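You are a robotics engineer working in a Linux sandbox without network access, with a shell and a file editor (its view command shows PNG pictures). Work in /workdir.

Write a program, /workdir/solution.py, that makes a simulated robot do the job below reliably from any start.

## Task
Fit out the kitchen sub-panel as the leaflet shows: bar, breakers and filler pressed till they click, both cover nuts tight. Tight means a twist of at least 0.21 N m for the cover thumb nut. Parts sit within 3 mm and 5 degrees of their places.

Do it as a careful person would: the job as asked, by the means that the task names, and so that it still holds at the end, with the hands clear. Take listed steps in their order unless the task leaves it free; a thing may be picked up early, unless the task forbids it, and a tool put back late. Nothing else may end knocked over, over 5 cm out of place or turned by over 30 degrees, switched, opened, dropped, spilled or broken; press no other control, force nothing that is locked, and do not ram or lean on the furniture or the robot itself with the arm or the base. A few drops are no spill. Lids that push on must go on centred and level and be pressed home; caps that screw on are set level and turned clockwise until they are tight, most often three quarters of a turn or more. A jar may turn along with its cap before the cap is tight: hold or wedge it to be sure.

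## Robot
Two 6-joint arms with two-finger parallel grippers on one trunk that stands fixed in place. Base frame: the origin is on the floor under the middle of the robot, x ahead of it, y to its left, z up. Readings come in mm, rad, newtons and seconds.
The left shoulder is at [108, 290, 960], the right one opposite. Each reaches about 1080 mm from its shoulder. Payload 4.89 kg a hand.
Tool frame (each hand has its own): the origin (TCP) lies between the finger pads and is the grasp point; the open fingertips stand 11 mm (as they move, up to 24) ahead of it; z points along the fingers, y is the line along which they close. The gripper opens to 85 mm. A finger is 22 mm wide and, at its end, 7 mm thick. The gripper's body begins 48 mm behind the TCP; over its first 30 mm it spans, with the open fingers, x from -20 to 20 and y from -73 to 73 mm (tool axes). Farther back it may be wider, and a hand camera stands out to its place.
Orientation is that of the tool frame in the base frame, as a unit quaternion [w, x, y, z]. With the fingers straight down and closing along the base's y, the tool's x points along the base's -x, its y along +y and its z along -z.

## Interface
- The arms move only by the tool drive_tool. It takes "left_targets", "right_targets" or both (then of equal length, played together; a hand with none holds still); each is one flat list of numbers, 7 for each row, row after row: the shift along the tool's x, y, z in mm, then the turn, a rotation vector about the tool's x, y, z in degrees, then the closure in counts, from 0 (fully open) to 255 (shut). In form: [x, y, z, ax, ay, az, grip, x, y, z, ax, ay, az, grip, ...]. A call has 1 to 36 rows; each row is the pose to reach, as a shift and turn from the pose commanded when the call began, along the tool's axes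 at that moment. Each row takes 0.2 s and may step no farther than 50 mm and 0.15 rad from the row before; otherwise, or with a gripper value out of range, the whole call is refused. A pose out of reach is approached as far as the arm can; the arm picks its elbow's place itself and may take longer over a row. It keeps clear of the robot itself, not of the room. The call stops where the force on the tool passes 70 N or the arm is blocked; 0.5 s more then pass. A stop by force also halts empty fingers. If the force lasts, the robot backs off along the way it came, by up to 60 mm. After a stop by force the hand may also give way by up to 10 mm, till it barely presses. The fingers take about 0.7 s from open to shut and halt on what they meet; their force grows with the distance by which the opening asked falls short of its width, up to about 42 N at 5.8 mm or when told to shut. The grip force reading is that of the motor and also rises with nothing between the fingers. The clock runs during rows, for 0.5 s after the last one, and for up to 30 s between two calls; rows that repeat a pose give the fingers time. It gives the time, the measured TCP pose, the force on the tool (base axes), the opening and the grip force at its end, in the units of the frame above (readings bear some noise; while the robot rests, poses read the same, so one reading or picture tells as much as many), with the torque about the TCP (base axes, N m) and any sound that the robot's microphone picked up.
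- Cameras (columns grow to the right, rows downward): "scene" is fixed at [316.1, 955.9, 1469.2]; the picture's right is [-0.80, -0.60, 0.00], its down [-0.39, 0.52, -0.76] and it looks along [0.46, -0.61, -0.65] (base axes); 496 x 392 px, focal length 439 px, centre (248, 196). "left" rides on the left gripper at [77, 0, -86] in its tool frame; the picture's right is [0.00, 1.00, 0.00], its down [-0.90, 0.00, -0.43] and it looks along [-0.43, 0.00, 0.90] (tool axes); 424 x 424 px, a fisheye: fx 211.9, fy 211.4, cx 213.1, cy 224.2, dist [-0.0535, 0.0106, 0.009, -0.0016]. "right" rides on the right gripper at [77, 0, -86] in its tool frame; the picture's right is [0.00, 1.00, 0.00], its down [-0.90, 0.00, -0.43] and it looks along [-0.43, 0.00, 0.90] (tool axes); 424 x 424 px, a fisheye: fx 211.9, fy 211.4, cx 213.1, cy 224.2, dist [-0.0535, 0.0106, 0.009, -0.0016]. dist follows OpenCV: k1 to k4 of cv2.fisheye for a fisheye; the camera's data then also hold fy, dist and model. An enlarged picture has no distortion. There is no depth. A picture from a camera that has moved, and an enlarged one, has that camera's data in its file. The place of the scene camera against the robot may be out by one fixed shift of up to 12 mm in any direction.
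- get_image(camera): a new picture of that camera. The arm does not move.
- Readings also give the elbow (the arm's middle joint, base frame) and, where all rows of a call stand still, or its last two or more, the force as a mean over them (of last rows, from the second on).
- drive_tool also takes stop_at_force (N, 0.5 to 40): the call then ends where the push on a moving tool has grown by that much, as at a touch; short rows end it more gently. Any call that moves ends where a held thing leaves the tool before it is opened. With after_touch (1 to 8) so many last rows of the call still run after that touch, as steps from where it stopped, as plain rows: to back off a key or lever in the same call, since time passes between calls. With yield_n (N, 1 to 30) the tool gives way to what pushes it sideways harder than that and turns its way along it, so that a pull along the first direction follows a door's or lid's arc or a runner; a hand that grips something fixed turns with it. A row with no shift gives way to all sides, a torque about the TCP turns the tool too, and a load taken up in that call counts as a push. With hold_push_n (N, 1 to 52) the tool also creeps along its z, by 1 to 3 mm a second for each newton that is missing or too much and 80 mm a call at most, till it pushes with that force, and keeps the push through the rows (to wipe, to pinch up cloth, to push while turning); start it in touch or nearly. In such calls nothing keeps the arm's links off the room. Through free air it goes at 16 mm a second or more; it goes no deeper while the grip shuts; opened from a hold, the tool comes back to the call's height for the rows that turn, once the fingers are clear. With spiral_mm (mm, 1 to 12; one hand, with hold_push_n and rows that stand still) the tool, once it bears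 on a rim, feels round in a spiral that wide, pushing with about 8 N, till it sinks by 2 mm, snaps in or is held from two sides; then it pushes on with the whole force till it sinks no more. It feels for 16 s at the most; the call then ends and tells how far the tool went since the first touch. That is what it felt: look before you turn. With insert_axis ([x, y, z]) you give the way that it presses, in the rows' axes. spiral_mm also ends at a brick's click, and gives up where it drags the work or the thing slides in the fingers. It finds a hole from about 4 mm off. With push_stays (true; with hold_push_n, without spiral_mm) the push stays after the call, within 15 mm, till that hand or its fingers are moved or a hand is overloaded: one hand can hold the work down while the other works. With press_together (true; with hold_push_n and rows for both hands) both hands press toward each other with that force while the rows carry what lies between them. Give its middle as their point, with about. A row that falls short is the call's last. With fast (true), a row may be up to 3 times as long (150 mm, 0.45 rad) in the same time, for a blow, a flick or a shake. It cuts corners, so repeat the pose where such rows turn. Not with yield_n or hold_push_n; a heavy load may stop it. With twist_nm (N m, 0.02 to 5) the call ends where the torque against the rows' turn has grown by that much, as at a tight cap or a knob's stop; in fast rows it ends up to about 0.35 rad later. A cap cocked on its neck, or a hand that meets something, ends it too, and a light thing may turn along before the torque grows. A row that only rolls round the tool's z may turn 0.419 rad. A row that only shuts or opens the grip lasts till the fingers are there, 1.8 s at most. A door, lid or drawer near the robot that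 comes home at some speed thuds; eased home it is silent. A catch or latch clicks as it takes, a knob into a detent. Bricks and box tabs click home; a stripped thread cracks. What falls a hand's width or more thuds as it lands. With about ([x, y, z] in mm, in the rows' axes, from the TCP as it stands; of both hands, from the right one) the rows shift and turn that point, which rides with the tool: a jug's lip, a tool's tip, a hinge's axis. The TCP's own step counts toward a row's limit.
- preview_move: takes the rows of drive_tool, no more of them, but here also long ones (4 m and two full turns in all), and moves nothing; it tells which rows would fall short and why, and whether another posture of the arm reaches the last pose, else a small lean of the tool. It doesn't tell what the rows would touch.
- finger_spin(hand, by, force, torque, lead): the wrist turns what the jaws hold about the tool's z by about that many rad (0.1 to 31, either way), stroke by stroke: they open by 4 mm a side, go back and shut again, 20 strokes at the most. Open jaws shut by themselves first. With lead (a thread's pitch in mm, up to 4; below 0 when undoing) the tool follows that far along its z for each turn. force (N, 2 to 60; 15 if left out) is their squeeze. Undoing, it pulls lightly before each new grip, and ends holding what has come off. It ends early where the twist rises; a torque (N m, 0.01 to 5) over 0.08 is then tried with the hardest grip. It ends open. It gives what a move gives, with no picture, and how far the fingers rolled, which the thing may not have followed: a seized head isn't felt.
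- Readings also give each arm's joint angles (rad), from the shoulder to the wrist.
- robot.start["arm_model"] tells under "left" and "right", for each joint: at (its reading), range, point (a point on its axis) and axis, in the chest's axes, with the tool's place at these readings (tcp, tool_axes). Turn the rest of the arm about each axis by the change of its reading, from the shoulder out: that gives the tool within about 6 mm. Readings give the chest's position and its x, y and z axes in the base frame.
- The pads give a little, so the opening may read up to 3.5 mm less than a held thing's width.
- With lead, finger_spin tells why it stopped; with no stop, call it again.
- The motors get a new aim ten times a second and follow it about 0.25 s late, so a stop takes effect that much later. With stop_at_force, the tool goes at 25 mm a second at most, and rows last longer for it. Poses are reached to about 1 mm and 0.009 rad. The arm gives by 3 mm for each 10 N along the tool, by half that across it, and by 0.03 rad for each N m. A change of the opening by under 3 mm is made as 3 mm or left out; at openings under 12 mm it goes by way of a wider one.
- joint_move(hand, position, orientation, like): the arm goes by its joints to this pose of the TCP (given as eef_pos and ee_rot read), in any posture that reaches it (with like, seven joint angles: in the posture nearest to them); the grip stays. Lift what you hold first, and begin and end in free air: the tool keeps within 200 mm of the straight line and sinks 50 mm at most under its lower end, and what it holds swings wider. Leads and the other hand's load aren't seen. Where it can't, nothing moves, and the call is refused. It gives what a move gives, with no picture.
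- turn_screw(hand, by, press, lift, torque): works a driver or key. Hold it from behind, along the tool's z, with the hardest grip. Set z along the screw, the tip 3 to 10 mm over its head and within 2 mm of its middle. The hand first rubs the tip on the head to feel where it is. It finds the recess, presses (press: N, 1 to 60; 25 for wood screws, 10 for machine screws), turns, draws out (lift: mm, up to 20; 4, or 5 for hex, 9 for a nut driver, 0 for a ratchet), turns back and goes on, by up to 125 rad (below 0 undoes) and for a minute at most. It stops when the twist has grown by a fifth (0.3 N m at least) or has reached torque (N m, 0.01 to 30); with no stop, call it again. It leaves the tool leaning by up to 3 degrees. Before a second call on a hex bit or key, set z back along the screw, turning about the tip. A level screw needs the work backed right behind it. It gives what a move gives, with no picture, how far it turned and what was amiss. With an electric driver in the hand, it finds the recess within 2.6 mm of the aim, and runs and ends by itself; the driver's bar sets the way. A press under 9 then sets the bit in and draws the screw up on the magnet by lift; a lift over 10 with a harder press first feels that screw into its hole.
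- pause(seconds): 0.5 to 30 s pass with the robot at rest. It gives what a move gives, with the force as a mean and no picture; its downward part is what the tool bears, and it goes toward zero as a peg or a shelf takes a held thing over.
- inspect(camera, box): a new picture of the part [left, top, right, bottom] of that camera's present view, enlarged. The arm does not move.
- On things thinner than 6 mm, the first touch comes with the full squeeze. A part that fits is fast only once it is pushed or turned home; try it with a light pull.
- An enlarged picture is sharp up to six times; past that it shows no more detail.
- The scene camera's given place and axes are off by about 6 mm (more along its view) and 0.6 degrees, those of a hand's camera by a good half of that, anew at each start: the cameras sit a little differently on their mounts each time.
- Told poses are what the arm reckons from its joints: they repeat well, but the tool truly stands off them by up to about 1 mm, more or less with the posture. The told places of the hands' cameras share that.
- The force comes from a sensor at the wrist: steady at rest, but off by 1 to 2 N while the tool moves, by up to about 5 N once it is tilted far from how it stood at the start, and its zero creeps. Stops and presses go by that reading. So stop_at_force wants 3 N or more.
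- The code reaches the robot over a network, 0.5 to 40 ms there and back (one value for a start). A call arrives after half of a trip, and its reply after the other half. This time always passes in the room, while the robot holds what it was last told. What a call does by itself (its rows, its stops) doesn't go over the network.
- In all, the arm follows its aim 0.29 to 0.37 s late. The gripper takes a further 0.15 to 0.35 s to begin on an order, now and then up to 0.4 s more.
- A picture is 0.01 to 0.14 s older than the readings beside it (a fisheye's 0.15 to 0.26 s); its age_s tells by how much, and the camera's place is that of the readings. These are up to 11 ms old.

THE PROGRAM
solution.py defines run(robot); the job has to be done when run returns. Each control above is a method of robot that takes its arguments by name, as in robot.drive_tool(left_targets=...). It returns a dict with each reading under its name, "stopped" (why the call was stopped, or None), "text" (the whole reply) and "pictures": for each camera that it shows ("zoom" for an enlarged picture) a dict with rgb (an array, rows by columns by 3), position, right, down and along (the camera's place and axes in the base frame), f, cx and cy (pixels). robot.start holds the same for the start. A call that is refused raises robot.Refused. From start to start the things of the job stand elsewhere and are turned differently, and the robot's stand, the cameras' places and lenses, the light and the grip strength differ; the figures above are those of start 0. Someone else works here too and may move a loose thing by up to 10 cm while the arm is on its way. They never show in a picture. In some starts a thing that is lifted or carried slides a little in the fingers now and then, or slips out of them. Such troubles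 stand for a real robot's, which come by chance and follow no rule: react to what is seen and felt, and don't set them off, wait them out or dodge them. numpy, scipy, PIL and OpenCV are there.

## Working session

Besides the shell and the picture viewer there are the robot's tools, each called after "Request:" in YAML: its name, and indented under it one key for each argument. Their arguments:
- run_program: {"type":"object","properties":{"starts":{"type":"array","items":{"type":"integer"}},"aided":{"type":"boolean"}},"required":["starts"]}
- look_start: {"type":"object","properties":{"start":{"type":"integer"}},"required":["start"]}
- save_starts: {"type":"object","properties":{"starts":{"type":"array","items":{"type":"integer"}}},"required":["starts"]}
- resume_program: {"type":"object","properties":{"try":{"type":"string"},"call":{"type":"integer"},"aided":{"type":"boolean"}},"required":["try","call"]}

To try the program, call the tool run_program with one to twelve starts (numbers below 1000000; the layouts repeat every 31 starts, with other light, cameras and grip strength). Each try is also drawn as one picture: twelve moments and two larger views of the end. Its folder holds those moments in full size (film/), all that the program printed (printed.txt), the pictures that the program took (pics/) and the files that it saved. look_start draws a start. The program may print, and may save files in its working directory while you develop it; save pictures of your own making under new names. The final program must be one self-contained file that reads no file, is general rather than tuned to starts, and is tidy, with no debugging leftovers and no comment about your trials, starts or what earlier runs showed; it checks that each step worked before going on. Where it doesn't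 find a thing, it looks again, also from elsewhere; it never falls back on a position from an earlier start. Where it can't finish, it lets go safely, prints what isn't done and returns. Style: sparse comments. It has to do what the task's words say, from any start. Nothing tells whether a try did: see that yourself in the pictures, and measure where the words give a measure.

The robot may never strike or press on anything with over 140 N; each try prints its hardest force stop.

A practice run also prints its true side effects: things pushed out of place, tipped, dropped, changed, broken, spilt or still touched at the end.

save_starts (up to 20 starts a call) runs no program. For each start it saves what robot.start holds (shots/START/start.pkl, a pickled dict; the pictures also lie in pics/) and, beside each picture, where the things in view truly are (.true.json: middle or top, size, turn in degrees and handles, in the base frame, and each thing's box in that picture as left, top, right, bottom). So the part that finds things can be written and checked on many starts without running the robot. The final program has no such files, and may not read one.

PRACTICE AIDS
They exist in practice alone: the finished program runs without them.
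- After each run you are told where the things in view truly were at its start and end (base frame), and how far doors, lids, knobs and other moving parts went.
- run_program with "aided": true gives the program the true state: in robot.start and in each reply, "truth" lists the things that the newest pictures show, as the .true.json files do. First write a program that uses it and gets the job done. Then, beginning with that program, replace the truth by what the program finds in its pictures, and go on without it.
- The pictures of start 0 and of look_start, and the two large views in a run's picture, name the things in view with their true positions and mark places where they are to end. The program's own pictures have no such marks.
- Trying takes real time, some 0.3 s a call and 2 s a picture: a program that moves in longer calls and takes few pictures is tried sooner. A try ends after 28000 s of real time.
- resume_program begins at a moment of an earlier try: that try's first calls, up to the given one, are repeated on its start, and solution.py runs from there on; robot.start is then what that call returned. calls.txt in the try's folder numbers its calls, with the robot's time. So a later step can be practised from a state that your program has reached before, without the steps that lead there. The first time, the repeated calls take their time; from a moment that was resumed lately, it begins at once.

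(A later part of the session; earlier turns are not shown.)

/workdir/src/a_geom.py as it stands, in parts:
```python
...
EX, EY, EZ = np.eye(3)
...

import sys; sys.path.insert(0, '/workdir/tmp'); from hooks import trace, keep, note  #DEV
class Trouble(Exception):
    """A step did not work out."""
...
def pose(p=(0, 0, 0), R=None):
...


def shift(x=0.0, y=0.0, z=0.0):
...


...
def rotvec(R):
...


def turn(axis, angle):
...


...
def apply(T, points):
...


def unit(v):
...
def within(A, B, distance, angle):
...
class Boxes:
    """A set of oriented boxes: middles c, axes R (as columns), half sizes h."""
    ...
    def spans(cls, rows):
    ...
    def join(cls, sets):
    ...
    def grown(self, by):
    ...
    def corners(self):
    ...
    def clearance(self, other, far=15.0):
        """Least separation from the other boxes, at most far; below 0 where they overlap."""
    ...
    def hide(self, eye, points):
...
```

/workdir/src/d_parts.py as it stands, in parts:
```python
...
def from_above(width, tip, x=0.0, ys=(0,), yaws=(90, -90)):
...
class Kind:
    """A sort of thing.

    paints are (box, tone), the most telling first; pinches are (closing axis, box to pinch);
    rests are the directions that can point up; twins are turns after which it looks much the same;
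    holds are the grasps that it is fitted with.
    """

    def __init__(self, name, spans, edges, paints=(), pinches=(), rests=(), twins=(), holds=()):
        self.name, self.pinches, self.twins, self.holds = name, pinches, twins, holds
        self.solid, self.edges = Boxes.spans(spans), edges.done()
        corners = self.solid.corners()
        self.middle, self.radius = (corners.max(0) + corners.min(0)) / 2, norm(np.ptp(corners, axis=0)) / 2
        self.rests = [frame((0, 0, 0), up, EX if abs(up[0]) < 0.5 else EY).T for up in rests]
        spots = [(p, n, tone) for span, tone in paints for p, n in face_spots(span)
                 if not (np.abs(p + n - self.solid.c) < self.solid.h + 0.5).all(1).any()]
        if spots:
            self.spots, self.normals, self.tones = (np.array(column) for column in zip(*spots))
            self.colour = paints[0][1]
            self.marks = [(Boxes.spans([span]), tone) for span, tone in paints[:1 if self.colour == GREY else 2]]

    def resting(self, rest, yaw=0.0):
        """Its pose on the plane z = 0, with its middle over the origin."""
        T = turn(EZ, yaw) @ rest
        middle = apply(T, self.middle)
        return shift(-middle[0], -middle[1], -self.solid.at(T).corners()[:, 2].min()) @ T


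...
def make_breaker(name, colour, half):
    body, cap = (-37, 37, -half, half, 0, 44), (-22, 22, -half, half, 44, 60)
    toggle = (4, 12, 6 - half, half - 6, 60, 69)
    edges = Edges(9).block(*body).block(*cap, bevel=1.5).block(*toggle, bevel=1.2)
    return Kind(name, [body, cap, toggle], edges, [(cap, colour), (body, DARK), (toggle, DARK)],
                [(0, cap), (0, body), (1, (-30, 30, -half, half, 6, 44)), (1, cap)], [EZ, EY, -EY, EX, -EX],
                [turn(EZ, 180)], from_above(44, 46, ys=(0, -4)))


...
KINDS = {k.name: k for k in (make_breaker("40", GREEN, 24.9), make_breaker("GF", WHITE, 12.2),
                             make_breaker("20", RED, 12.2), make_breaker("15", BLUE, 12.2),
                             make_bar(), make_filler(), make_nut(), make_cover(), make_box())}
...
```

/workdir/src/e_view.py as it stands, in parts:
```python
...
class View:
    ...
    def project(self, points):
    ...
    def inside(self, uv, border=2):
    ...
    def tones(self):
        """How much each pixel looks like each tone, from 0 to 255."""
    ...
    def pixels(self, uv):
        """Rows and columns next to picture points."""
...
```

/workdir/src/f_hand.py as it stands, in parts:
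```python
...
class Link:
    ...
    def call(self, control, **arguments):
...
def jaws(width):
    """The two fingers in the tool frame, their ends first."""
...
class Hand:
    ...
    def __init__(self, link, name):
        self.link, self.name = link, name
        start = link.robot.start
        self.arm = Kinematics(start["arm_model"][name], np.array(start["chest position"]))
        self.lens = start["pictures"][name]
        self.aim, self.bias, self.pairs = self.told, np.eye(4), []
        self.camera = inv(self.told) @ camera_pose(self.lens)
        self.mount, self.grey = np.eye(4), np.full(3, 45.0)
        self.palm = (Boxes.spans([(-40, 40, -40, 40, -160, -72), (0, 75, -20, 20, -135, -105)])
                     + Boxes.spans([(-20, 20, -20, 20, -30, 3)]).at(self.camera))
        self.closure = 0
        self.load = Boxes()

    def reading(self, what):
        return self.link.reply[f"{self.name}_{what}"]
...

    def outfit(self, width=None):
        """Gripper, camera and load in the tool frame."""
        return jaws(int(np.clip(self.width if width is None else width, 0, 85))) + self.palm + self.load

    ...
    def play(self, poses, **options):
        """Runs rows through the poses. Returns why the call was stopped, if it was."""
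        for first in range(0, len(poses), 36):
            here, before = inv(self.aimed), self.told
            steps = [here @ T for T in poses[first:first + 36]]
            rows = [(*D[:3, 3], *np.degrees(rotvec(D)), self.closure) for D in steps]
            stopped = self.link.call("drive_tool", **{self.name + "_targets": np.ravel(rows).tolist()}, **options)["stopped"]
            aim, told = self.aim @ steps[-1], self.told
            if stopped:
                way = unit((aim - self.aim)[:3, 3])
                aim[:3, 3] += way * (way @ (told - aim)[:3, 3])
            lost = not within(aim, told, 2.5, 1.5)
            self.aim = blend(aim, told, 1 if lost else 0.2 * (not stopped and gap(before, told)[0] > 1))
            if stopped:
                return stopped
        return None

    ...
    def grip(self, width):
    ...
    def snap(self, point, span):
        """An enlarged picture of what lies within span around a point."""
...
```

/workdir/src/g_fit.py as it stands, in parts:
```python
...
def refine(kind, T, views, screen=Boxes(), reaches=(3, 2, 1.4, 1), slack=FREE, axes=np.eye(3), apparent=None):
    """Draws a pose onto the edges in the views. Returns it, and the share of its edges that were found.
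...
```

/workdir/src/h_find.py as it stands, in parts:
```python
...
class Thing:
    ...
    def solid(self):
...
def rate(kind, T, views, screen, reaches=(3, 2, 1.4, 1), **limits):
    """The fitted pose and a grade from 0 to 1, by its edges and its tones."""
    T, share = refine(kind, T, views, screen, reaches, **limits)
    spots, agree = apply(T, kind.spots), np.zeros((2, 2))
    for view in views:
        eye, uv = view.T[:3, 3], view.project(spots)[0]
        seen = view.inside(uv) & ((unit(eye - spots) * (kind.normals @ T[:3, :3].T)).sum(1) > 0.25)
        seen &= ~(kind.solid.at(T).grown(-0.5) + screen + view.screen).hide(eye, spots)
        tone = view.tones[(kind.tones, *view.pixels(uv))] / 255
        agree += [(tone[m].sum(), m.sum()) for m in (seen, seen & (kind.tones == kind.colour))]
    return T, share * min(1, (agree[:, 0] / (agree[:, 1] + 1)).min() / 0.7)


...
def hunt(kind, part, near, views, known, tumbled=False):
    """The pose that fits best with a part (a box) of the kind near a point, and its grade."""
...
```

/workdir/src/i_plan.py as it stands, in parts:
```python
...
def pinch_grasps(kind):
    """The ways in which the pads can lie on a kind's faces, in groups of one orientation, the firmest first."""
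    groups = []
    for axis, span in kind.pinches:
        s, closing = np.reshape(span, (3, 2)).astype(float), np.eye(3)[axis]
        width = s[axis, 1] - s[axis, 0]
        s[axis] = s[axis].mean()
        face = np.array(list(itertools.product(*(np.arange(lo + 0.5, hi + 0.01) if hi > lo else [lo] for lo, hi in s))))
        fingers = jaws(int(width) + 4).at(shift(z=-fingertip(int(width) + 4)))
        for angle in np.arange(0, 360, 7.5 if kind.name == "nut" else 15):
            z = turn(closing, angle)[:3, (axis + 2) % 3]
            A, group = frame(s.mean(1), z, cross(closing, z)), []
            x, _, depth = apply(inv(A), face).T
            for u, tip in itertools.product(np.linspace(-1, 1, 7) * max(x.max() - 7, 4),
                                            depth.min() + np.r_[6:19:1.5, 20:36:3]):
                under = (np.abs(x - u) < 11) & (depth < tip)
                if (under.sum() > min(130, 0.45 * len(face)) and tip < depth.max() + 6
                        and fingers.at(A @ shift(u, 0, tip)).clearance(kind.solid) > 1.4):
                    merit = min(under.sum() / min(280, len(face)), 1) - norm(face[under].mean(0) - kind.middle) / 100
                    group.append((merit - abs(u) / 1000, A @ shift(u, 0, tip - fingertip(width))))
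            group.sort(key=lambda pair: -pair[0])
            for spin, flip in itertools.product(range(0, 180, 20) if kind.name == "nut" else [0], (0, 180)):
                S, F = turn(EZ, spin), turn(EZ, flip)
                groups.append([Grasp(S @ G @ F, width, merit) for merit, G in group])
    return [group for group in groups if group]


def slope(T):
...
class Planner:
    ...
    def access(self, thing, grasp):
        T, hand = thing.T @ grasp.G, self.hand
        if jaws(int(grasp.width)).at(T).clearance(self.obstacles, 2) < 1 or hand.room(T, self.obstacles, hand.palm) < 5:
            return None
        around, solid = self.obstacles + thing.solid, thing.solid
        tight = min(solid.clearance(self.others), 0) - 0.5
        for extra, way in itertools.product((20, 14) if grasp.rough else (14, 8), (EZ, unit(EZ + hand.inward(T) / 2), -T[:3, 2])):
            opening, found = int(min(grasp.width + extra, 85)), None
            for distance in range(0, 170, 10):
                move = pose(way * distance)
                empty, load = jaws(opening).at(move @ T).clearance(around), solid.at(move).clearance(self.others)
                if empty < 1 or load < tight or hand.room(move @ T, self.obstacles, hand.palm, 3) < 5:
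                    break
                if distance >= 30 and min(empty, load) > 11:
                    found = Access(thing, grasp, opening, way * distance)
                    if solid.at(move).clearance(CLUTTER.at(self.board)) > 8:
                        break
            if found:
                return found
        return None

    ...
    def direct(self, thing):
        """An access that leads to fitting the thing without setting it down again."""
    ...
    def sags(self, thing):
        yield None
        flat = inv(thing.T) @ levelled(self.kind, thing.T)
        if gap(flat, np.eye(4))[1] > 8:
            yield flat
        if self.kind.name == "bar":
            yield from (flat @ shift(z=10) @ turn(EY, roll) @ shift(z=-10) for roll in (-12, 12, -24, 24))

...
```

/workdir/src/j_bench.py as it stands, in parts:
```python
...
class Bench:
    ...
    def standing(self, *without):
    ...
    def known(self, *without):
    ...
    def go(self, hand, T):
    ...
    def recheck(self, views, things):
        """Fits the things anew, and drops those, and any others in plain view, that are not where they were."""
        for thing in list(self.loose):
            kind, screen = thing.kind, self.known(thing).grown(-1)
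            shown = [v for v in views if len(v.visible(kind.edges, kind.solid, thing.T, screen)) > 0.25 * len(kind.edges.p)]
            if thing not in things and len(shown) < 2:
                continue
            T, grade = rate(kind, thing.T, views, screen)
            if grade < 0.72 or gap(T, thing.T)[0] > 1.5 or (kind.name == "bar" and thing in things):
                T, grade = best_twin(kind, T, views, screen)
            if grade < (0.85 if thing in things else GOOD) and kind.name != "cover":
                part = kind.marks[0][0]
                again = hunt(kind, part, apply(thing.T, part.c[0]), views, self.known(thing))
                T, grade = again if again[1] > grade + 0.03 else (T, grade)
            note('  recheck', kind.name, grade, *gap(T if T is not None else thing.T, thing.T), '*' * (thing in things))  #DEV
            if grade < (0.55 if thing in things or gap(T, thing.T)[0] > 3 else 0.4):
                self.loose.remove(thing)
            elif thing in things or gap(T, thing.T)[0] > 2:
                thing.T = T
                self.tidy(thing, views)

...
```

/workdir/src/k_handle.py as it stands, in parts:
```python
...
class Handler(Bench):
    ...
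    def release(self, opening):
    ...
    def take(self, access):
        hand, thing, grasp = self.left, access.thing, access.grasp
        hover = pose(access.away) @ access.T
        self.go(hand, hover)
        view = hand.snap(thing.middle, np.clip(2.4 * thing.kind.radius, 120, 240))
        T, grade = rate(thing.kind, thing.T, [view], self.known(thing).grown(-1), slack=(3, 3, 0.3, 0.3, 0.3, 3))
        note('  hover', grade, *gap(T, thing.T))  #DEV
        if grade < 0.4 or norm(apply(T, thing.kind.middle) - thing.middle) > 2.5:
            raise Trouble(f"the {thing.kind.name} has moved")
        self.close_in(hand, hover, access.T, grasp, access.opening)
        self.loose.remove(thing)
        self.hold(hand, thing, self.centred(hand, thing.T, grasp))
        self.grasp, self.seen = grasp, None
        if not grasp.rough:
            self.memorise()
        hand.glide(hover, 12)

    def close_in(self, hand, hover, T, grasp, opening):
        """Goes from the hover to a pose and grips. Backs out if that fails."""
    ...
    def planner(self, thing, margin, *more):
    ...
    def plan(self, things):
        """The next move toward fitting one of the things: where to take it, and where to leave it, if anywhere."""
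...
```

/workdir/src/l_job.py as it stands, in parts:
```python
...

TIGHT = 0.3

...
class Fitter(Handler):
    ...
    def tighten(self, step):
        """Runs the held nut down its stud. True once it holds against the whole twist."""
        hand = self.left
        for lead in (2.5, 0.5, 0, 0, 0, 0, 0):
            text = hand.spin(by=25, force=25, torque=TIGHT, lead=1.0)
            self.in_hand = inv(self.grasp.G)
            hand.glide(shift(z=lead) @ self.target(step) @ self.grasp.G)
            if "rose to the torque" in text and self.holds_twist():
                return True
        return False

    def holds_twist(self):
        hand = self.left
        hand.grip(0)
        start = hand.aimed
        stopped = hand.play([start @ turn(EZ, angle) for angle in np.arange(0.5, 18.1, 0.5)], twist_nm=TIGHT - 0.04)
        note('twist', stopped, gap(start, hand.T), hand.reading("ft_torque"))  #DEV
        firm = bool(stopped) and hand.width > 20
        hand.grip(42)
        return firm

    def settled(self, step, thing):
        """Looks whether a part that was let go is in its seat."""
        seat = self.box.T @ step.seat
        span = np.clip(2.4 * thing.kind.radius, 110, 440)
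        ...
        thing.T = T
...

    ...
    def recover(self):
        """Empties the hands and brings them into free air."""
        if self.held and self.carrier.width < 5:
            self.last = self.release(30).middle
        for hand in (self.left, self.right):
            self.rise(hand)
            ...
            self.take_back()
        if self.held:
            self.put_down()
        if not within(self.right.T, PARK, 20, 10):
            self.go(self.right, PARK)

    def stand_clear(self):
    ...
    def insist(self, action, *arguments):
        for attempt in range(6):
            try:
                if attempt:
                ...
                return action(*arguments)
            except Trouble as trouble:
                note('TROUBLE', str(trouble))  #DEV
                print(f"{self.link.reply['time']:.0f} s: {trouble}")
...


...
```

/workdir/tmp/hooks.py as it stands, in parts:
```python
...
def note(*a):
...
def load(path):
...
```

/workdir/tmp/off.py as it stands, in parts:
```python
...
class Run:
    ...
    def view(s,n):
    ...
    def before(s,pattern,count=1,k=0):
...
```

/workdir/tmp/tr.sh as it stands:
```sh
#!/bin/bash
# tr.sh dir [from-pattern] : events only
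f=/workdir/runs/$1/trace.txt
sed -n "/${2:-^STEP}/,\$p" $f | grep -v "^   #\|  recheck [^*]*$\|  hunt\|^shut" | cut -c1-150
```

View /workdir/tmp/m.png

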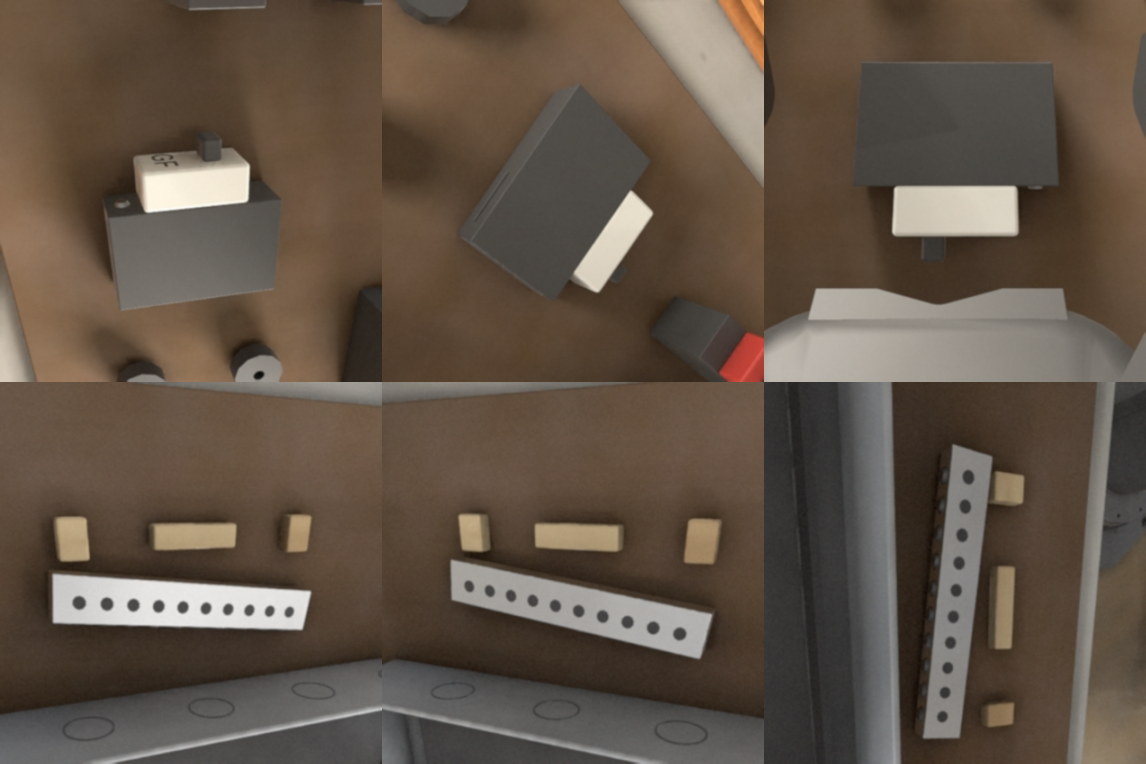

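```bash
cd /workdir/tmp && cat > t2.py <<'EOF'
from off import *
r=Run('021_start18')
class R: start=pickle.load(open('/workdir/shots/18/start.pkl','rb'))
b=Fitter(R); b.board=r.box; b.box=Thing(KINDS['box'],r.box)
V=[r.view(n) for n in (230,232)]; K=KINDS['GF']
T,g=hunt(K,K.marks[1][0],apply(r.box,(-39,-325,12)),V,b.known()); print(g)
v=r.view(235)
spots=apply(T,K.spots); eye=v.T[:3,3]; uv=v.project(spots)[0]
m=K.tones==K.colour
print(v.inside(uv)[m], ((unit(eye - spots) * (K.normals @ T[:3, :3].T)).sum(1))[m].round(2), v.screen.hide(eye,spots)[m], K.solid.at(T).grown(-.5).hide(eye,spots)[m], v.tones[(K.tones,*v.pixels(uv))][m], v.image[v.pixels(uv)][m].round(), r.grey)
EOF
python3 t2.py
```

```text
0.8942367117686911
[ True  True  True  True  True  True  True  True  True  True  True  True
  True  True  True  True  True  True  True  True  True  True  True  True
  True  True  True  True  True  True  True  True  True  True  True  True
  True  True  True] [-0.09 -0.09 -0.08 -0.08 -0.08 -0.08 -0.12 -0.12 -0.11 -0.11 -0.11 -0.11
  0.99  0.99  1.    0.99  1.    0.99  0.99  0.99 -1.   -0.99 -1.   -0.99
 -1.   -0.99 -0.99 -0.99 -0.13 -0.13 -0.12 -0.13 -0.13 -0.12 -0.13 -0.12
 -0.13 -0.13 -0.12] [ True  True  True  True  True  True  True  True  True  True  True  True
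  True  True  True  True  True  True  True  True  True  True  True  True
  True  True  True  True  True  True  True  True  True  True  True  True
  True  True  True] [False False  True  True  True  True False False  True  True  True  True
 False False False False False False False False  True  True  True  True
  True  True  True  True False  True  True False  True  True False  True
 False  True  True] [153 142 255 255 255 255 255 255 255 255 255 255 255 255 255 255 255 255
 255 255 255 255 255 255 255 255 255 255 252 255 255 240 255 255 255 255
 255 255 255] [[111. 101.  87.]
 [111.  99.  83.]
 [172. 163. 143.]
 [172. 159. 140.]
 [203. 194. 173.]
 [198. 187. 168.]
 [199. 189. 170.]
 [210. 200. 179.]
 [188. 178. 158.]
 [190. 180. 159.]
 [189. 179. 159.]
 [189. 179. 159.]
 [210. 201. 180.]
 [211. 201. 181.]
 [210. 200. 178.]
 [201. 192. 172.]
 [200. 189. 169.]
 [197. 186. 166.]
 [191. 181. 160.]
 [189. 180. 159.]
 [209. 200. 179.]
 [211. 201. 180.]
 [210. 200. 179.]
 [202. 192. 172.]
 [202. 192. 170.]
 [200. 189. 169.]
 [193. 183. 162.]
 [191. 181. 161.]
 [130. 122. 108.]
 [200. 190. 172.]
 [208. 198. 178.]
 [129. 120. 107.]
 [194. 184. 164.]
 [201. 191. 171.]
 [133. 124. 111.]
 [196. 186. 165.]
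 [132. 123. 108.]
 [184. 174. 155.]
 [190. 180. 160.]] [49.37828827 46.21534348 41.2946701 ]
```

```bash
cd /workdir/tmp && cat t_plan.py | head -60; cat > t3.py <<'EOF'
from off import *
import time
r=Run('021_start23')
class R: start=pickle.load(open('/workdir/shots/23/start.pkl','rb'))
b=Fitter(R); b.board=r.box; b.box=Thing(KINDS['box'],r.box)
V=[r.view(n) for n in (97,99,101)]; K=KINDS['bar']
T,g=hunt(K,K.marks[0][0],apply(r.box,(-141,-32,6)),V,b.known()); print(g); th=Thing(K,T); print((inv(r.box)@T).round(2))
pickle.dump((r.box,T),open('bar23.pkl','wb'))
print(apply(inv(r.box),th.solid.corners()).round(1))
b.loose=[th]
p=b.planner(th,0.5)
groups = [group for group in pinch_grasps(K) if abs(group[0].G[1, 2]) < 0.55]
for sag in p.sags(th):
    S=np.eye(4) if sag is None else sag
    best=[]
    for gr in groups:
        if slope(T@S@gr[0].G)>62: continue
        for g in gr:
            P=T@S@g.G
            for e in (8,10,14):
                J=jaws(int(g.width+e)).at(P)
                best.append((e,min(J.clearance(p.obstacles),J.clearance(th.solid)),J.clearance(p.ground),J.clearance(p.others),J.clearance(th.solid),slope(P),g.G[1,3]))
    for e in (8,10,14): print(None if sag is None else np.degrees(rotvec(sag)).round(),np.round(max((x for x in best if x[0]==e),key=lambda x:x[1]),1))
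EOF
python3 t3.py
```

```text
import sys,pickle,time,json;sys.path.insert(0,'/workdir/src');sys.path.insert(0,'/workdir/tmp')
from i_plan import *
class Rb: start=pickle.load(open('/workdir/shots/0/start.pkl','rb'))
link=Link(Rb); L=Hand(link,'left')
CAL=pickle.load(open('/workdir/tmp/box12.pkl','rb'))
for k in KINDS.values():
    t0=time.time(); print(k.name,len(pinch_grasps(k)),'%.1f'%(time.time()-t0),end='; ')
print()
def desc(a,B):
    g=a.grasp; return 'w%d/%d s%d m%.2f up%d%s'%(g.width,a.opening,slope(a.T),g.merit,norm(a.away),' rough' if g.rough else '')
for d in sorted(CAL):
    if sys.argv[1:] and d[-2:] not in sys.argv[1:]: continue
    B=CAL[d][0]; things=[Thing(KINDS[n],T) for n,T in pickle.load(open('/workdir/tmp/found%s.pkl'%d[-2:],'rb'))]
    for t in things:
        if t.tilt<6: t.T=levelled(t.kind,t.T)
        elif t.kind.name=='nut': t.T=frame(t.T[:3,3],t.T[:3,2],cross(EZ,t.T[:3,2]))
    things.append(Thing(KINDS['cover'],B@shift(-46,293,12)@turn(EZ,90)))
    print('==',int(d[-2:])%31)
    for name in ['bar']+[n for n,_ in LEAFLET]+['cover','filler','nut','nut']:
        t0=time.time(); res=None
        for depth,margin in itertools.product((0,1,2),(3,.5)):
            for t in [t for t in things if t.kind.name==name]:
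                P=Planner(L,t.kind,B,FIXTURES[2:].at(B)+KINDS['box'].solid.at(B)+Boxes.join(o.solid for o in things if o is not t),margin)
                res=P.direct(t) if depth==0 else P.transfer(t,depth)
                if res: break
            if res: break
        if not res: print('  ',name,'NONE','%.1fs'%(time.time()-t0))
        elif depth==0:
            if name=='bar' or margin<3: print('  ',name,margin,desc(res,B),'%.1fs'%(time.time()-t0))
        else: print('  ',name,'d',depth,margin,desc(res[0],B),'->',desc(res[1],B),apply(inv(B),res[1].thing.middle).round(),'%.1fs'%(time.time()-t0))
        things.remove(t)
0.8974040872860454
[[-2.0000e-02 -1.2000e-01  9.9000e-01 -1.5008e+02]
 [ 1.0000e-02 -9.9000e-01 -1.2000e-01 -3.1390e+01]
 [ 1.0000e+00  0.0000e+00  2.0000e-02  6.0000e+00]
 [ 0.0000e+00  0.0000e+00  0.0000e+00  1.0000e+00]]
[[-142.4   33.1   -0.2]
 [-122.5   30.8    0.2]
 [-157.5  -96.     0.2]
 [-137.7  -98.3    0.6]
 [-142.6   33.2   11.8]
 [-122.8   30.9   12.2]
 [-157.8  -95.9   12.2]
 [-137.9  -98.2   12.6]]
None [ 8.   0.5  5.7  0.5  4.   1.3 28.3]
None [10.  -0.5  5.9 -0.5  5.   1.3 28.3]
None [14.  -1.   4.  -1.   7.  14.9 35.5]
[  0. -13.   0.] [ 8.  -7.2  1.7 -7.2  2.9 12.  42.5]
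[  0. -13.   0.] [ 10.   -6.8   1.6  -6.8   3.9  12.  -42.5]
[  0. -13.   0.] [ 14.   -6.4   1.6  -6.4   5.9  12.  -28.3]
[-0. 11.  0.] [ 8.  -0.5 -0.5 -0.4  3.  19.1 35.5]
[-0. 11.  0.] [ 10.   -0.6  -0.6   0.9   4.1  19.1 -35.5]
[-0. 11.  0.] [ 14.   -0.7  -0.7  -0.6   6.1  19.1 -35.5]
[  0. -25.   0.] [  8.  -12.   -2.6 -12.    2.4  24.  -14.2]
[  0. -25.   0.] [ 10.  -11.9  -2.8 -11.9   3.4  24.  -14.2]
[  0. -25.   0.] [ 14.  -12.2  -3.3 -12.2   5.4  24.   -0. ]
[-0. 23.  0.] [  8.   -2.7  -2.6  -2.7   2.5  24.  -28.3]
[-0. 23.  0.] [ 10.   -2.8  -2.8  -2.7   3.5  24.  -28.3]
[-0. 23.  0.] [ 14.   -3.3  -3.3  -2.7   5.5  24.  -28.3]
```

```bash
cd /workdir && for s in 2 9 21; do echo == $s; grep -B4 -A3 "left the tool" runs/021_start$s/trace.txt | cut -c1-230; grep -A14 "TROUBLE" runs/021_start$s/trace.txt | grep -v "recheck\|hunt" | cut -c1-150 | grep "TROUBLE\|found"; done; grep "found" runs/021_start{2,9,21}/trace.txt | awk -F: '{c[$1]++; if (c[$1]>12) print}'
```

```text
== 2
   #370 drive l1 t881  [679.5, 452.4, 781.8] F [0.7, 1.2, 0.0] w 16.00 56.60  
shut 16.00 16.00
  sight filler 0.00 [0. 0. 0.]
   #372 drive l10 t884  [678.8, 452.9, 861.8] F [0.3, 0.0, -0.5] w 16.00 57.10  
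   #373 drive l28 t890  [734.2, 21.0, 871.3] F [0.5, 0.1, -0.4] w 0.00 41.40 STOP stopped in row 26 (left hand): the held thing left the tool; the commanded pose is now the measured one ['heard: thud']
TROUBLE the left hand did not arrive: stopped in row 26 (left hand): the held thing left the tool; the commanded pose is now the measured one
   #374 drive l1 t891  [734.1, 20.8, 871.3] F [0.3, 0.2, 0.2] w 30.00 0.10  
   #375 drive l7 t894  [734.2, 21.0, 923.3] F [0.1, -1.2, -0.4] w 30.00 0.00  
   #376 drive l1 t895  [734.3, 21.0, 923.3] F [-0.2, -0.6, -0.4] w 85.20 0.00  
TROUBLE the left hand did not arrive: stopped in row 26 (left hand): the held thing left the tool; the commanded pose is now the measured one
found filler [-136.78 -299.17   13.47] 88.42
== 9
   #303 drive l1 t731  [746.5, 20.8, 822.4] F [0.3, 0.7, -0.2] w 43.90 52.90  
shut 43.90 44
  sight 20 0.94 [-0.34 -0.    0.67]
   #305 drive l10 t733  [746.8, 21.1, 902.9] F [0.1, 0.1, -1.5] w 43.90 53.40  
   #306 drive l20 t737  [808.7, 221.3, 919.6] F [-0.3, 0.0, 0.0] w 15.50 1.90 STOP stopped in row 15 (left hand): the held thing left the tool; the commanded pose is now the measured one 
TROUBLE the left hand did not arrive: stopped in row 15 (left hand): the held thing left the tool; the commanded pose is now the measured one
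   #307 drive l4 t738  [808.8, 220.9, 924.6] F [0.0, 0.4, -0.7] w 0.00 30.50  
   #308 drive l9 t741  [745.9, 20.4, 912.8] F [0.5, 0.7, -0.3] w 0.00 29.90  
TROUBLE the 20 slipped out
TROUBLE the left hand did not arrive: stopped in row 15 (left hand): the held thing left the tool; the commanded pose is now the measured one
TROUBLE the 20 slipped out
found 20 [ -88.37 -243.11   12.24] 90.28
== 21
   #292 drive l22 t703 {'stop_at_force': 6} [744.8, 95.3, 822.4] F [0.2, -0.4, 0.1] w 58.30 0.10  
   #293 drive l1 t705  [744.8, 95.1, 822.5] F [0.4, 0.0, 0.3] w 44.10 49.60  
shut 44.10 44
  sight 20 0.91 [ 0.08 -0.03 -0.32]
   #295 drive l10 t707  [744.8, 95.5, 881.6] F [0.2, 0.1, -0.3] w 10.40 2.30 STOP stopped in row 6 (left hand): the held thing left the tool; the commanded pose is now the measured one 
TROUBLE the left hand did not arrive: stopped in row 6 (left hand): the held thing left the tool; the commanded pose is now the measured one
   #296 drive l6 t709  [744.3, 95.4, 924.0] F [-0.1, -0.1, -0.3] w 0.00 40.90  
   #297 drive l20 t714  [745.1, 95.4, 912.7] F [-0.2, -0.3, -0.1] w 0.00 40.80  
TROUBLE the 20 slipped out
--
   #470 drive l1 t1133  [721.9, 490.8, 781.2] F [0.4, -0.2, 0.4] w 16.00 50.70  
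shut 16.00 16.00
  sight filler 0.00 [0. 0. 0.]
   #472 drive l11 t1136  [721.6, 490.3, 871.8] F [0.0, 0.2, -0.7] w 16.00 50.50  
   #473 drive l27 t1141  [735.7, 21.6, 872.2] F [0.2, 0.3, 0.1] w 0.00 41.40 STOP stopped in row 26 (left hand): the held thing left the tool; the commanded pose is now the measured one 
TROUBLE the left hand did not arrive: stopped in row 26 (left hand): the held thing left the tool; the commanded pose is now the measured one
   #474 drive l1 t1143  [735.6, 21.3, 872.2] F [0.1, 0.1, -0.2] w 30.00 0.10  
   #475 drive l7 t1145  [735.4, 21.2, 924.0] F [0.0, -0.1, -0.4] w 30.00 0.00  
   #476 drive l1 t1146  [735.5, 21.2, 924.0] F [0.5, 0.0, -0.5] w 85.10 0.10  
TROUBLE the left hand did not arrive: stopped in row 6 (left hand): the held thing left the tool; the commanded pose is now the measured one
TROUBLE the 20 slipped out
TROUBLE the left hand did not arrive: stopped in row 26 (left hand): the held thing left the tool; the commanded pose is now the measured one
found filler [-146.42 -315.9    14.65] 178.35
runs/021_start2/trace.txt:found filler [-136.78 -299.17   13.47] 88.42
runs/021_start9/trace.txt:found 20 [ -88.37 -243.11   12.24] 90.28
runs/021_start21/trace.txt:found 20 [-100.42 -245.36   34.5 ] 0.00
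runs/021_start21/trace.txt:found filler [-146.42 -315.9    14.65] 178.35
```

```bash
cd /workdir && grep -n "TROUBLE" runs/021_start17/trace.txt; tmp/tr.sh 021_start17 | grep -B44 -A12 "TROUBLE" | grep -v "watch" | cut -c1-140; echo; grep -B12 -A6 "TROUBLE" runs/021_start27/trace.txt | cut -c1-170
```

```text
450:TROUBLE the 20 did not go into its seat
STEP 20 breaker in slot 9
  recheck 20 0.87 0.67 0.70 *
MOVE 20 [-178.84 -369.71   12.68] tilt 89.85 w 74.00 85 slope 44.85  [-100.  -325.    34.5] 0.00
  hover 0.88 0.23 0.33
  sight 20 0.94 [-0.31 -0.02  0.33]
  recheck 20 0.90 0.78 0.17 *
MOVE 20 [ -99.8  -325.24   34.5 ] tilt 0.00 w 44 58 slope 0.00 
  hover 0.87 0.26 0.25
  sight 20 0.83 [-0.07 -0.03  0.16]
  box [ 0.16 -0.14  0.  ] -0.02 0.90
landed [ 0.58 -0.44 10.39] [ 0.06 -0.16  0.16] for [-0. -0. -0.]
landed [ 0.28 -0.23 10.6 ] [ 0.06 -0.16 -0.17] for [-0.3 -0.  -0. ]
landed [ 0.1   0.07 10.49] [-0.02 -0.08 -0.01] for [-0.3  0.3 -0. ]
landed [-0.31 -0.12 10.39] [-0.02 -0.08 -0.01] for [-0.6  0.3 -0. ]
landed [ 0.62  0.75 10.39] [ 0.06  0.   -0.09] for [-0.   0.9 -0. ]
landed [-0.19  0.58 10.39] [ 0.06  0.   -0.17] for [-0.6  0.6 -0. ]
landed [ 0.06 -0.93 10.49] [ 0.06  0.   -0.01] for [-0.6 -0.9 -0. ]
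landed [-0.42 -0.32 10.49] [ 0.06  0.   -0.01] for [-0.9 -0.3 -0. ]
landed [-0.81  0.19 10.49] [ 0.06  0.   -0.17] for [-0.9  0.6 -0. ]
landed [ 1.08 -0.07 10.48] [ 0.06  0.   -0.17] for [ 1.2 -0.  -0. ]
landed [ 0.01  0.66 10.48] [ 0.06  0.   -0.01] for [-0.3  1.2 -0. ]
landed [-0.44 -0.82 10.39] [0.06 0.   0.16] for [-0.9 -0.9 -0. ]
landed [-0.49  0.58 10.49] [-0.02  0.09  0.16] for [-0.9  0.9 -0. ]
landed [-0.74 -0.81 10.39] [-0.02  0.09 -0.01] for [-1.2 -0.6 -0. ]
landed [ 1.55 -1.48 10.49] [-0.18  0.09 -0.01] for [ 0.9 -1.2 -0. ]
landed [-1.42 -0.28 10.19] [-0.18 -0.07 -0.17] for [-1.5 -0.  -0. ]
TROUBLE the 20 did not go into its seat
  recheck 20 0.80 1.21 179.35 *
MOVE 20 [ -99.02 -325.39   34.5 ] tilt 0.00 w 44 58 slope 0.00 
  hover 0.92 0.47 0.23
  sight 20 0.89 [ 0.18 -0.04  0.07]
  box [-0.04 -0.01  0.  ] 0.02 0.89
landed [-0.07  0.58  0.8 ] [ 0.16  0.08 -0.03] for [-0. -0. -0.]
seated 20 0.76 [-0.42 -0.11  0.01] [-0.37  0.34  0.09]
STEP 15 breaker in slot 10
  recheck 15 0.95 0.70 0.30 *
MOVE 15 [  54.75 -215.11   34.5 ] tilt 0.00 w 44 58 slope 0.00 

   #517 drive l36 t1376  [893.9, 54.9, 887.8] F [0.2, -0.9, 0.2] w 84.80 0.20  
   #518 drive l4 t1377  [892.2, 54.7, 888.6] F [0.0, -0.5, 0.6] w 84.80 0.10  
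  recheck nut 0.90 0.36 1.09 *
MOVE nut [  55.28 -289.89    8.  ] tilt 0.00 w 26.80 40 slope 15.00  [-100. -325.    8.] 0.00
   #520 drive l8 t1380  [959.9, 65.3, 841.8] F [-0.7, -0.3, 0.2] w 84.80 0.10  
  hover 0.90 0.41 0.01
   #522 drive l1 t1382  [959.9, 65.4, 841.9] F [-0.6, 0.0, 0.0] w 40.50 0.00  
   #523 drive l18 t1386 {'stop_at_force': 6} [960.0, 65.2, 782.3] F [-0.6, -0.3, 0.1] w 40.50 0.00  
   #524 drive l1 t1387  [960.0, 65.2, 782.3] F [-0.4, -0.6, 0.5] w 0.00 26.10  
shut 0.00 26.80
   #525 drive l1 t1389  [960.0, 65.2, 782.3] F [-0.6, -0.4, 0.4] w 40.00 0.00  
   #526 drive l7 t1391  [960.1, 65.2, 841.7] F [-0.1, -0.1, -0.1] w 40.00 0.00  
TROUBLE the fingers did not close on the part
   #527 drive l9 t1393  [946.6, 70.8, 924.3] F [-0.5, 0.2, -0.9] w 40.00 0.20  
   #528 drive l1 t1395  [946.6, 70.8, 924.3] F [-0.6, 0.0, -0.8] w 85.30 0.10  
   #529 drive l36 t1403  [921.6, 79.1, 900.4] F [-0.5, 0.4, 0.3] w 85.30 0.00  
   #530 drive l1 t1404  [921.6, 79.1, 900.3] F [-0.4, 0.6, 0.7] w 85.30 0.10  
   #532 drive l36 t1412  [893.2, 55.3, 888.3] F [0.4, -0.5, 0.0] w 85.30 0.00  
   #533 drive l4 t1413  [892.7, 55.1, 889.1] F [-0.2, -0.1, 0.9] w 85.30 0.10  
```

```bash
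cd /workdir && python3 - <<'EOF'
import re
def sub(f,a,b,n=1):
    s=open(f).read(); assert s.count(a)>=1,(f,a); open(f,'w').write(s.replace(a,b) if n==0 else s.replace(a,b,n))
# tell
sub('src/d_parts.py','''    holds are the grasps that it is fitted with.
    """

    def __init__(self, name, spans, edges, paints=(), pinches=(), rests=(), twins=(), holds=()):''','''    holds are the grasps that it is fitted with; tell is a dark box that shows which way round it is.
    """

    def __init__(self, name, spans, edges, paints=(), pinches=(), rests=(), twins=(), holds=(), tell=None):''')
sub('src/d_parts.py','''            self.colour = paints[0][1]
''','''            self.colour = paints[0][1]
            self.telling = np.array([tell is not None and np.all(np.abs(p - tell.c) < tell.h + 0.1) for p in self.spots])
''')
sub('src/d_parts.py','''[turn(EZ, 180)], from_above(44, 46, ys=(0, -4)))''','''[turn(EZ, 180)], from_above(44, 46, ys=(0, -4)), Boxes.spans([(4, 12, 6 - half, half - 6, 61, 69)]))''')
sub('src/h_find.py','''    spots, agree = apply(T, kind.spots), np.zeros((2, 2))''','''    spots, agree = apply(T, kind.spots), np.zeros((3, 2))''')
sub('src/h_find.py','''for m in (seen, seen & (kind.tones == kind.colour))]
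    return T, share * min(1, (agree[:, 0] / (agree[:, 1] + 1)).min() / 0.7)''','''for m in (seen, seen & (kind.tones == kind.colour), seen & kind.telling)]
    tones, tell = (agree[:2, 0] / (agree[:2, 1] + 1)).min(), (agree[2, 0] + 1) / (agree[2, 1] + 1)
    STATE['tell'] = tell, agree[2, 1], share  #DEV
    return T, share * min(1, tones / 0.7) * (0.8 + 0.2 * min(1, tell / 0.8))''')
sub('src/a_geom.py','trace, keep, note','trace, keep, note, meddle, STATE')
open('tmp/hooks.py','a').write('''def meddle(hand,rows): return rows
''')
EOF
cd tmp && cat > t4.py <<'EOF'
from off import *
import hooks,glob
hooks.STATE['echo']=True
for name in sys.argv[1:]:
    r=Run(name)
    class R: start=pickle.load(open(f'/workdir/shots/{r.start%31}/start.pkl','rb'))
    b=Fitter(R); b.board=r.box; b.box=Thing(KINDS['box'],r.box)
    moves=[l for l in r.lines if l.startswith('MOVE')]
    out=[]
    for k,l in enumerate(moves):
        n=l.split()[1]
        if n not in ('40','GF','20','15'): continue
        f=[float(x) for x in re.findall(r'-?\d+\.?\d*',l.split('[')[1].split(']')[0])]
        V=[r.view(i) for i in r.before('^MOVE',2,k)]; K=KINDS[n]
        T,g=hunt(K,K.marks[1][0],apply(r.box,f),V,b.known())
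        if T is None: continue
        a=rate(K,T,V,b.known().grown(-1))[1]; ta=STATE['tell']; c=rate(K,T@K.twins[0],V,b.known().grown(-1))[1]; tc=STATE['tell']
        out.append('%s t%.0f %.2f/%.2f (%.2f/%.2f n%d s%.2f/%.2f)'%(n,Thing(K,T).tilt,a,c,ta[0],tc[0],ta[1],ta[2],tc[2]))
    print(name,'\n  '+'\n  '.join(out))
EOF
python3 t4.py 021_start17 021_start27
```

```text
021_start17 
  40 t0 0.91/0.62 (0.93/0.08 n12 s0.91/0.80)
  GF t8 0.69/0.64 (0.78/0.45 n8 s0.70/0.70)
  20 t0 0.79/0.64 (0.73/0.11 n8 s0.80/0.77)
  15 t0 0.89/0.71 (0.94/0.11 n8 s0.89/0.86)
  GF t90 0.93/0.80 (1.00/0.36 n4 s0.93/0.89)
  GF t0 0.96/0.75 (0.99/0.10 n8 s0.96/0.91)
  20 t1 0.79/0.63 (0.77/0.11 n8 s0.80/0.76)
  20 t90 0.90/0.73 (0.71/0.14 n6 s0.92/0.87)
  20 t0 0.95/0.75 (0.97/0.11 n6 s0.95/0.90)
  20 t0 0.80/0.63 (0.81/0.11 n8 s0.80/0.76)
  15 t0 0.95/0.74 (0.87/0.11 n8 s0.95/0.90)
021_start27 
  40 t0 0.89/0.65 (0.94/0.10 n11 s0.89/0.79)
  GF t0 0.88/0.72 (1.00/0.27 n8 s0.88/0.83)
  20 t1 0.81/0.63 (0.78/0.11 n8 s0.81/0.76)
  15 t0 0.89/0.70 (0.98/0.11 n8 s0.89/0.85)
  GF t90 0.90/0.76 (0.75/0.20 n3 s0.91/0.90)
  GF t0 0.88/0.70 (1.00/0.14 n8 s0.88/0.84)
  20 t90 0.91/0.73 (0.86/0.14 n6 s0.91/0.87)
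  20 t0 0.85/0.68 (0.78/0.11 n8 s0.86/0.82)
  20 t90 0.93/0.75 (0.97/0.20 n4 s0.93/0.89)
  20 t0 0.87/0.69 (0.77/0.11 n8 s0.87/0.83)
  15 t0 0.91/0.72 (0.97/0.14 n8 s0.91/0.87)
  15 t0 0.92/0.73 (0.93/0.12 n8 s0.92/0.88)
```

```bash
cd /workdir && cat > tmp/ed.py <<'EOF'
def sub(f,a,b,n=1):
    f='/workdir/src/'+f; s=open(f).read(); assert s.count(a)>=1,(f,a); open(f,'w').write(s.replace(a,b) if n==0 else s.replace(a,b,n))
def between(f,a,b,new):
    f='/workdir/src/'+f; s=open(f).read(); i=s.index(a); j=s.index(b,i); open(f,'w').write(s[:i]+new+s[j:])
EOF
cd tmp && python3 - <<'EOF'
from ed import *
sub('h_find.py',"    STATE['tell'] = tell, agree[2, 1], share  #DEV\n",'')
sub('j_bench.py','''if grade < 0.72 or gap(T, thing.T)[0] > 1.5 or (kind.name == "bar" and thing in things):''','''if grade < 0.72 or gap(T, thing.T)[0] > 1.5 or thing in things:''')
# twist
between('l_job.py','    def holds_twist','    def settled','''    def holds_twist(self):
        """Turns the nut on in small steps. True once the wrist has felt the whole twist twice in a row."""
        hand, twists = self.left, [0, 0]
        zero = np.array(hand.reading("ft_torque"))
        hand.grip(0)
        while min(twists[-2:]) < TIGHT and len(twists) < 18 and hand.width > 20:
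            hand.play([hand.aimed @ turn(EZ, 2.5)] * 4)
            twists.append((zero - hand.reading("ft_torque")) @ hand.T[:3, 2])
        note('twist', np.array(twists), hand.width)  #DEV
        hand.grip(42)
        return min(twists[-2:]) >= TIGHT

''')
sub('l_job.py','TIGHT = 0.3','TIGHT = 0.27')
sub('l_job.py','torque=TIGHT, lead','torque=TIGHT + 0.03, lead')
# recover waits for the fingers
sub('l_job.py','''        if self.held and self.carrier.width < 5:
            self.last = self.release(30).middle
''','''        if self.held:
            self.carrier.play([self.carrier.aimed] * 5)
            if self.carrier.width < 5:
                self.last = self.release(30).middle
''')
sub('l_job.py','''        for attempt in range(6):''','''        for attempt in range(8):''')
sub('l_job.py','''            except Trouble as trouble:
''','''            except (Trouble, ValueError, IndexError) as trouble:
                import traceback; isinstance(trouble, Trouble) or note('BUG', traceback.format_exc())  #DEV
''')
# hover
sub('k_handle.py','''        self.go(hand, hover)
        view = hand.snap(thing.middle, np.clip(2.4 * thing.kind.radius, 120, 240))
        T, grade = rate(thing.kind, thing.T, [view], self.known(thing).grown(-1), slack=(3, 3, 0.3, 0.3, 0.3, 3))
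        note('  hover', grade, *gap(T, thing.T))  #DEV
        if grade < 0.4 or norm(apply(T, thing.kind.middle) - thing.middle) > 2.5:
            raise Trouble(f"the {thing.kind.name} has moved")
        self.close_in(hand, hover, access.T, grasp, access.opening)
''','''        first = not hand.tries(access.T)
        hand.tried.append(access.T)
        self.go(hand, hover)
        view = hand.snap(thing.middle, np.clip(2.4 * thing.kind.radius, 120, 240))
        T, share = refine(thing.kind, thing.T, [view], self.known(thing).grown(-1), slack=(3, 3, 0.3, 0.3, 0.3, 3))
        note('  hover', share, *gap(T, thing.T))  #DEV
        if first and (share < 0.45 or norm(apply(T, thing.kind.middle) - thing.middle) > 2.5):
            raise Trouble(f"the {thing.kind.name} has moved")
        self.close_in(hand, hover, access.T, grasp, access.opening)
        hand.tried.clear()
''')
sub('f_hand.py','''        self.load = Boxes()

''','''        self.load, self.tried = Boxes(), []

''')
sub('f_hand.py','''    def outfit(self, width=None):''','''    def tries(self, T):
        """How often it has lately tried in vain to grip something at about this pose."""
        return sum(within(T, other, 7, 9) for other in self.tried)

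    def outfit(self, width=None):''')
sub('f_hand.py','''            stopped = self.link.call("drive_tool"''','''            rows = meddle(self, rows, options)  #DEV
            stopped = self.link.call("drive_tool"''')
sub('i_plan.py','''        around, solid = self.obstacles + thing.solid, thing.solid
''','''        if hand.tries(T) > 1:
            return None
        around, solid = self.obstacles + thing.solid, thing.solid
''')
sub('i_plan.py','''(20, 14) if grasp.rough else (14, 8)''','''(20, 14, 10) if grasp.rough else (14, 8)''')
sub('i_plan.py','''for roll in (-12, 12, -24, 24))''','''for roll in (-6, 6, -12, 12, -24, 24))''')
sub('i_plan.py','''np.linspace(-1, 1, 7) * max(x.max() - 7, 4)''','''np.linspace(-1, 1, 7 + 8 * (x.max() > 40)) * max(x.max() - 7, 4)''')
EOF
python3 - <<'EOF'
s=open('/workdir/tmp/hooks.py').read().replace('def meddle(hand,rows): return rows\n','''def meddle(hand,rows,options): return rows
''')
open('/workdir/tmp/hooks.py','w').write(s)
EOF
cat > t5.py <<'EOF'
from off import *
import time
B,T=pickle.load(open('bar23.pkl','rb'))
class R: start=pickle.load(open('/workdir/shots/23/start.pkl','rb'))
b=Fitter(R); b.board=B; b.box=Thing(KINDS['box'],B); K=KINDS['bar']
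th=Thing(K,T); b.loose=[th]
t=time.time(); m=b.plan([th]); print(time.time()-t, m and (m[0].grasp.rough,m[0].opening,slope(m[0].T),m[1]))
rng=np.random.default_rng(0); n=0
while n<60:
    x,y,yaw=rng.uniform(-215,-105),rng.uniform(-70,90),rng.uniform(0,360) if rng.random()<.3 else rng.normal(0,15)+180*rng.integers(2)
    th=Thing(K,B@shift(x,y)@K.resting(K.rests[rng.choice([0,1,1,1,2,2,2,3])],yaw+(0 if False else 0)))
    if th.solid.clearance(b.standing(*b.loose))<0.5: continue
    n+=1; b.loose=[th]
    t=time.time(); m=b.plan([th]); d=(inv(B)@th.T)[:3,1]
    print('%.0f %.0f yaw %.0f tilt %.0f %.1fs'%(x,y,np.degrees(np.arctan(d[0]/d[1])),th.tilt,time.time()-t), m and (m[0].grasp.rough,m[0].opening,round(slope(m[0].T)),m[1] is not None)) if not m or m[1] is not None else None
EOF
python3 t5.py
```

```text
7.543934106826782 None
-132 -51 yaw -20 tilt 90 5.1s None
```

```bash
cd /workdir/tmp && python3 t3.py | tail -21 | head -9; cat > t5.py <<'EOF'
from off import *
import time
B,T=pickle.load(open('bar23.pkl','rb'))
class R: start=pickle.load(open('/workdir/shots/23/start.pkl','rb'))
b=Fitter(R); b.board=B; b.box=Thing(KINDS['box'],B); K=KINDS['bar']
th=Thing(K,T); b.loose=[th]
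for margin in (0.5,0,-0.5,-1):
    m=b.planner(th,margin).direct(th); print(margin,m and (m.grasp.rough,m.opening,slope(m.T),m.grasp.G[:3,3]))
EOF
python3 t5.py
```

```text
None [ 8.   0.7  5.8  0.7  4.   1.3 36.4]
None [10.   0.7  5.9  0.7  5.   1.3 36.4]
None [14.   0.6  6.2  0.6  7.   1.3 36.4]
[ 0. -7.  0.] [ 8.  -2.2  3.9 -2.2  3.3  6.  42.5]
[ 0. -7.  0.] [10.  -3.2  4.  -3.2  4.3  6.  42.5]
[ 0. -7.  0.] [14.  -4.9  1.1 -4.9  6.3  6.  42.5]
[-0.  5.  0.] [ 8.   0.7  3.9  0.7  3.5  6.  -0. ]
[-0.  5.  0.] [10.   0.7  4.   0.7  4.5  6.  -6.1]
[-0.  5.  0.] [14.   0.8  4.1  0.8  6.5  6.  36.4]
0.5 None
0 (False, 28, np.float64(1.2780996085406537), array([22.33899197, 12.14285714, 10.        ]))
-0.5 (False, 28, np.float64(1.2780996085406537), array([22.33899197, 12.14285714, 10.        ]))
-1 (False, 28, np.float64(1.2780996085406537), array([20.83899197,  6.07142857, 10.        ]))
```

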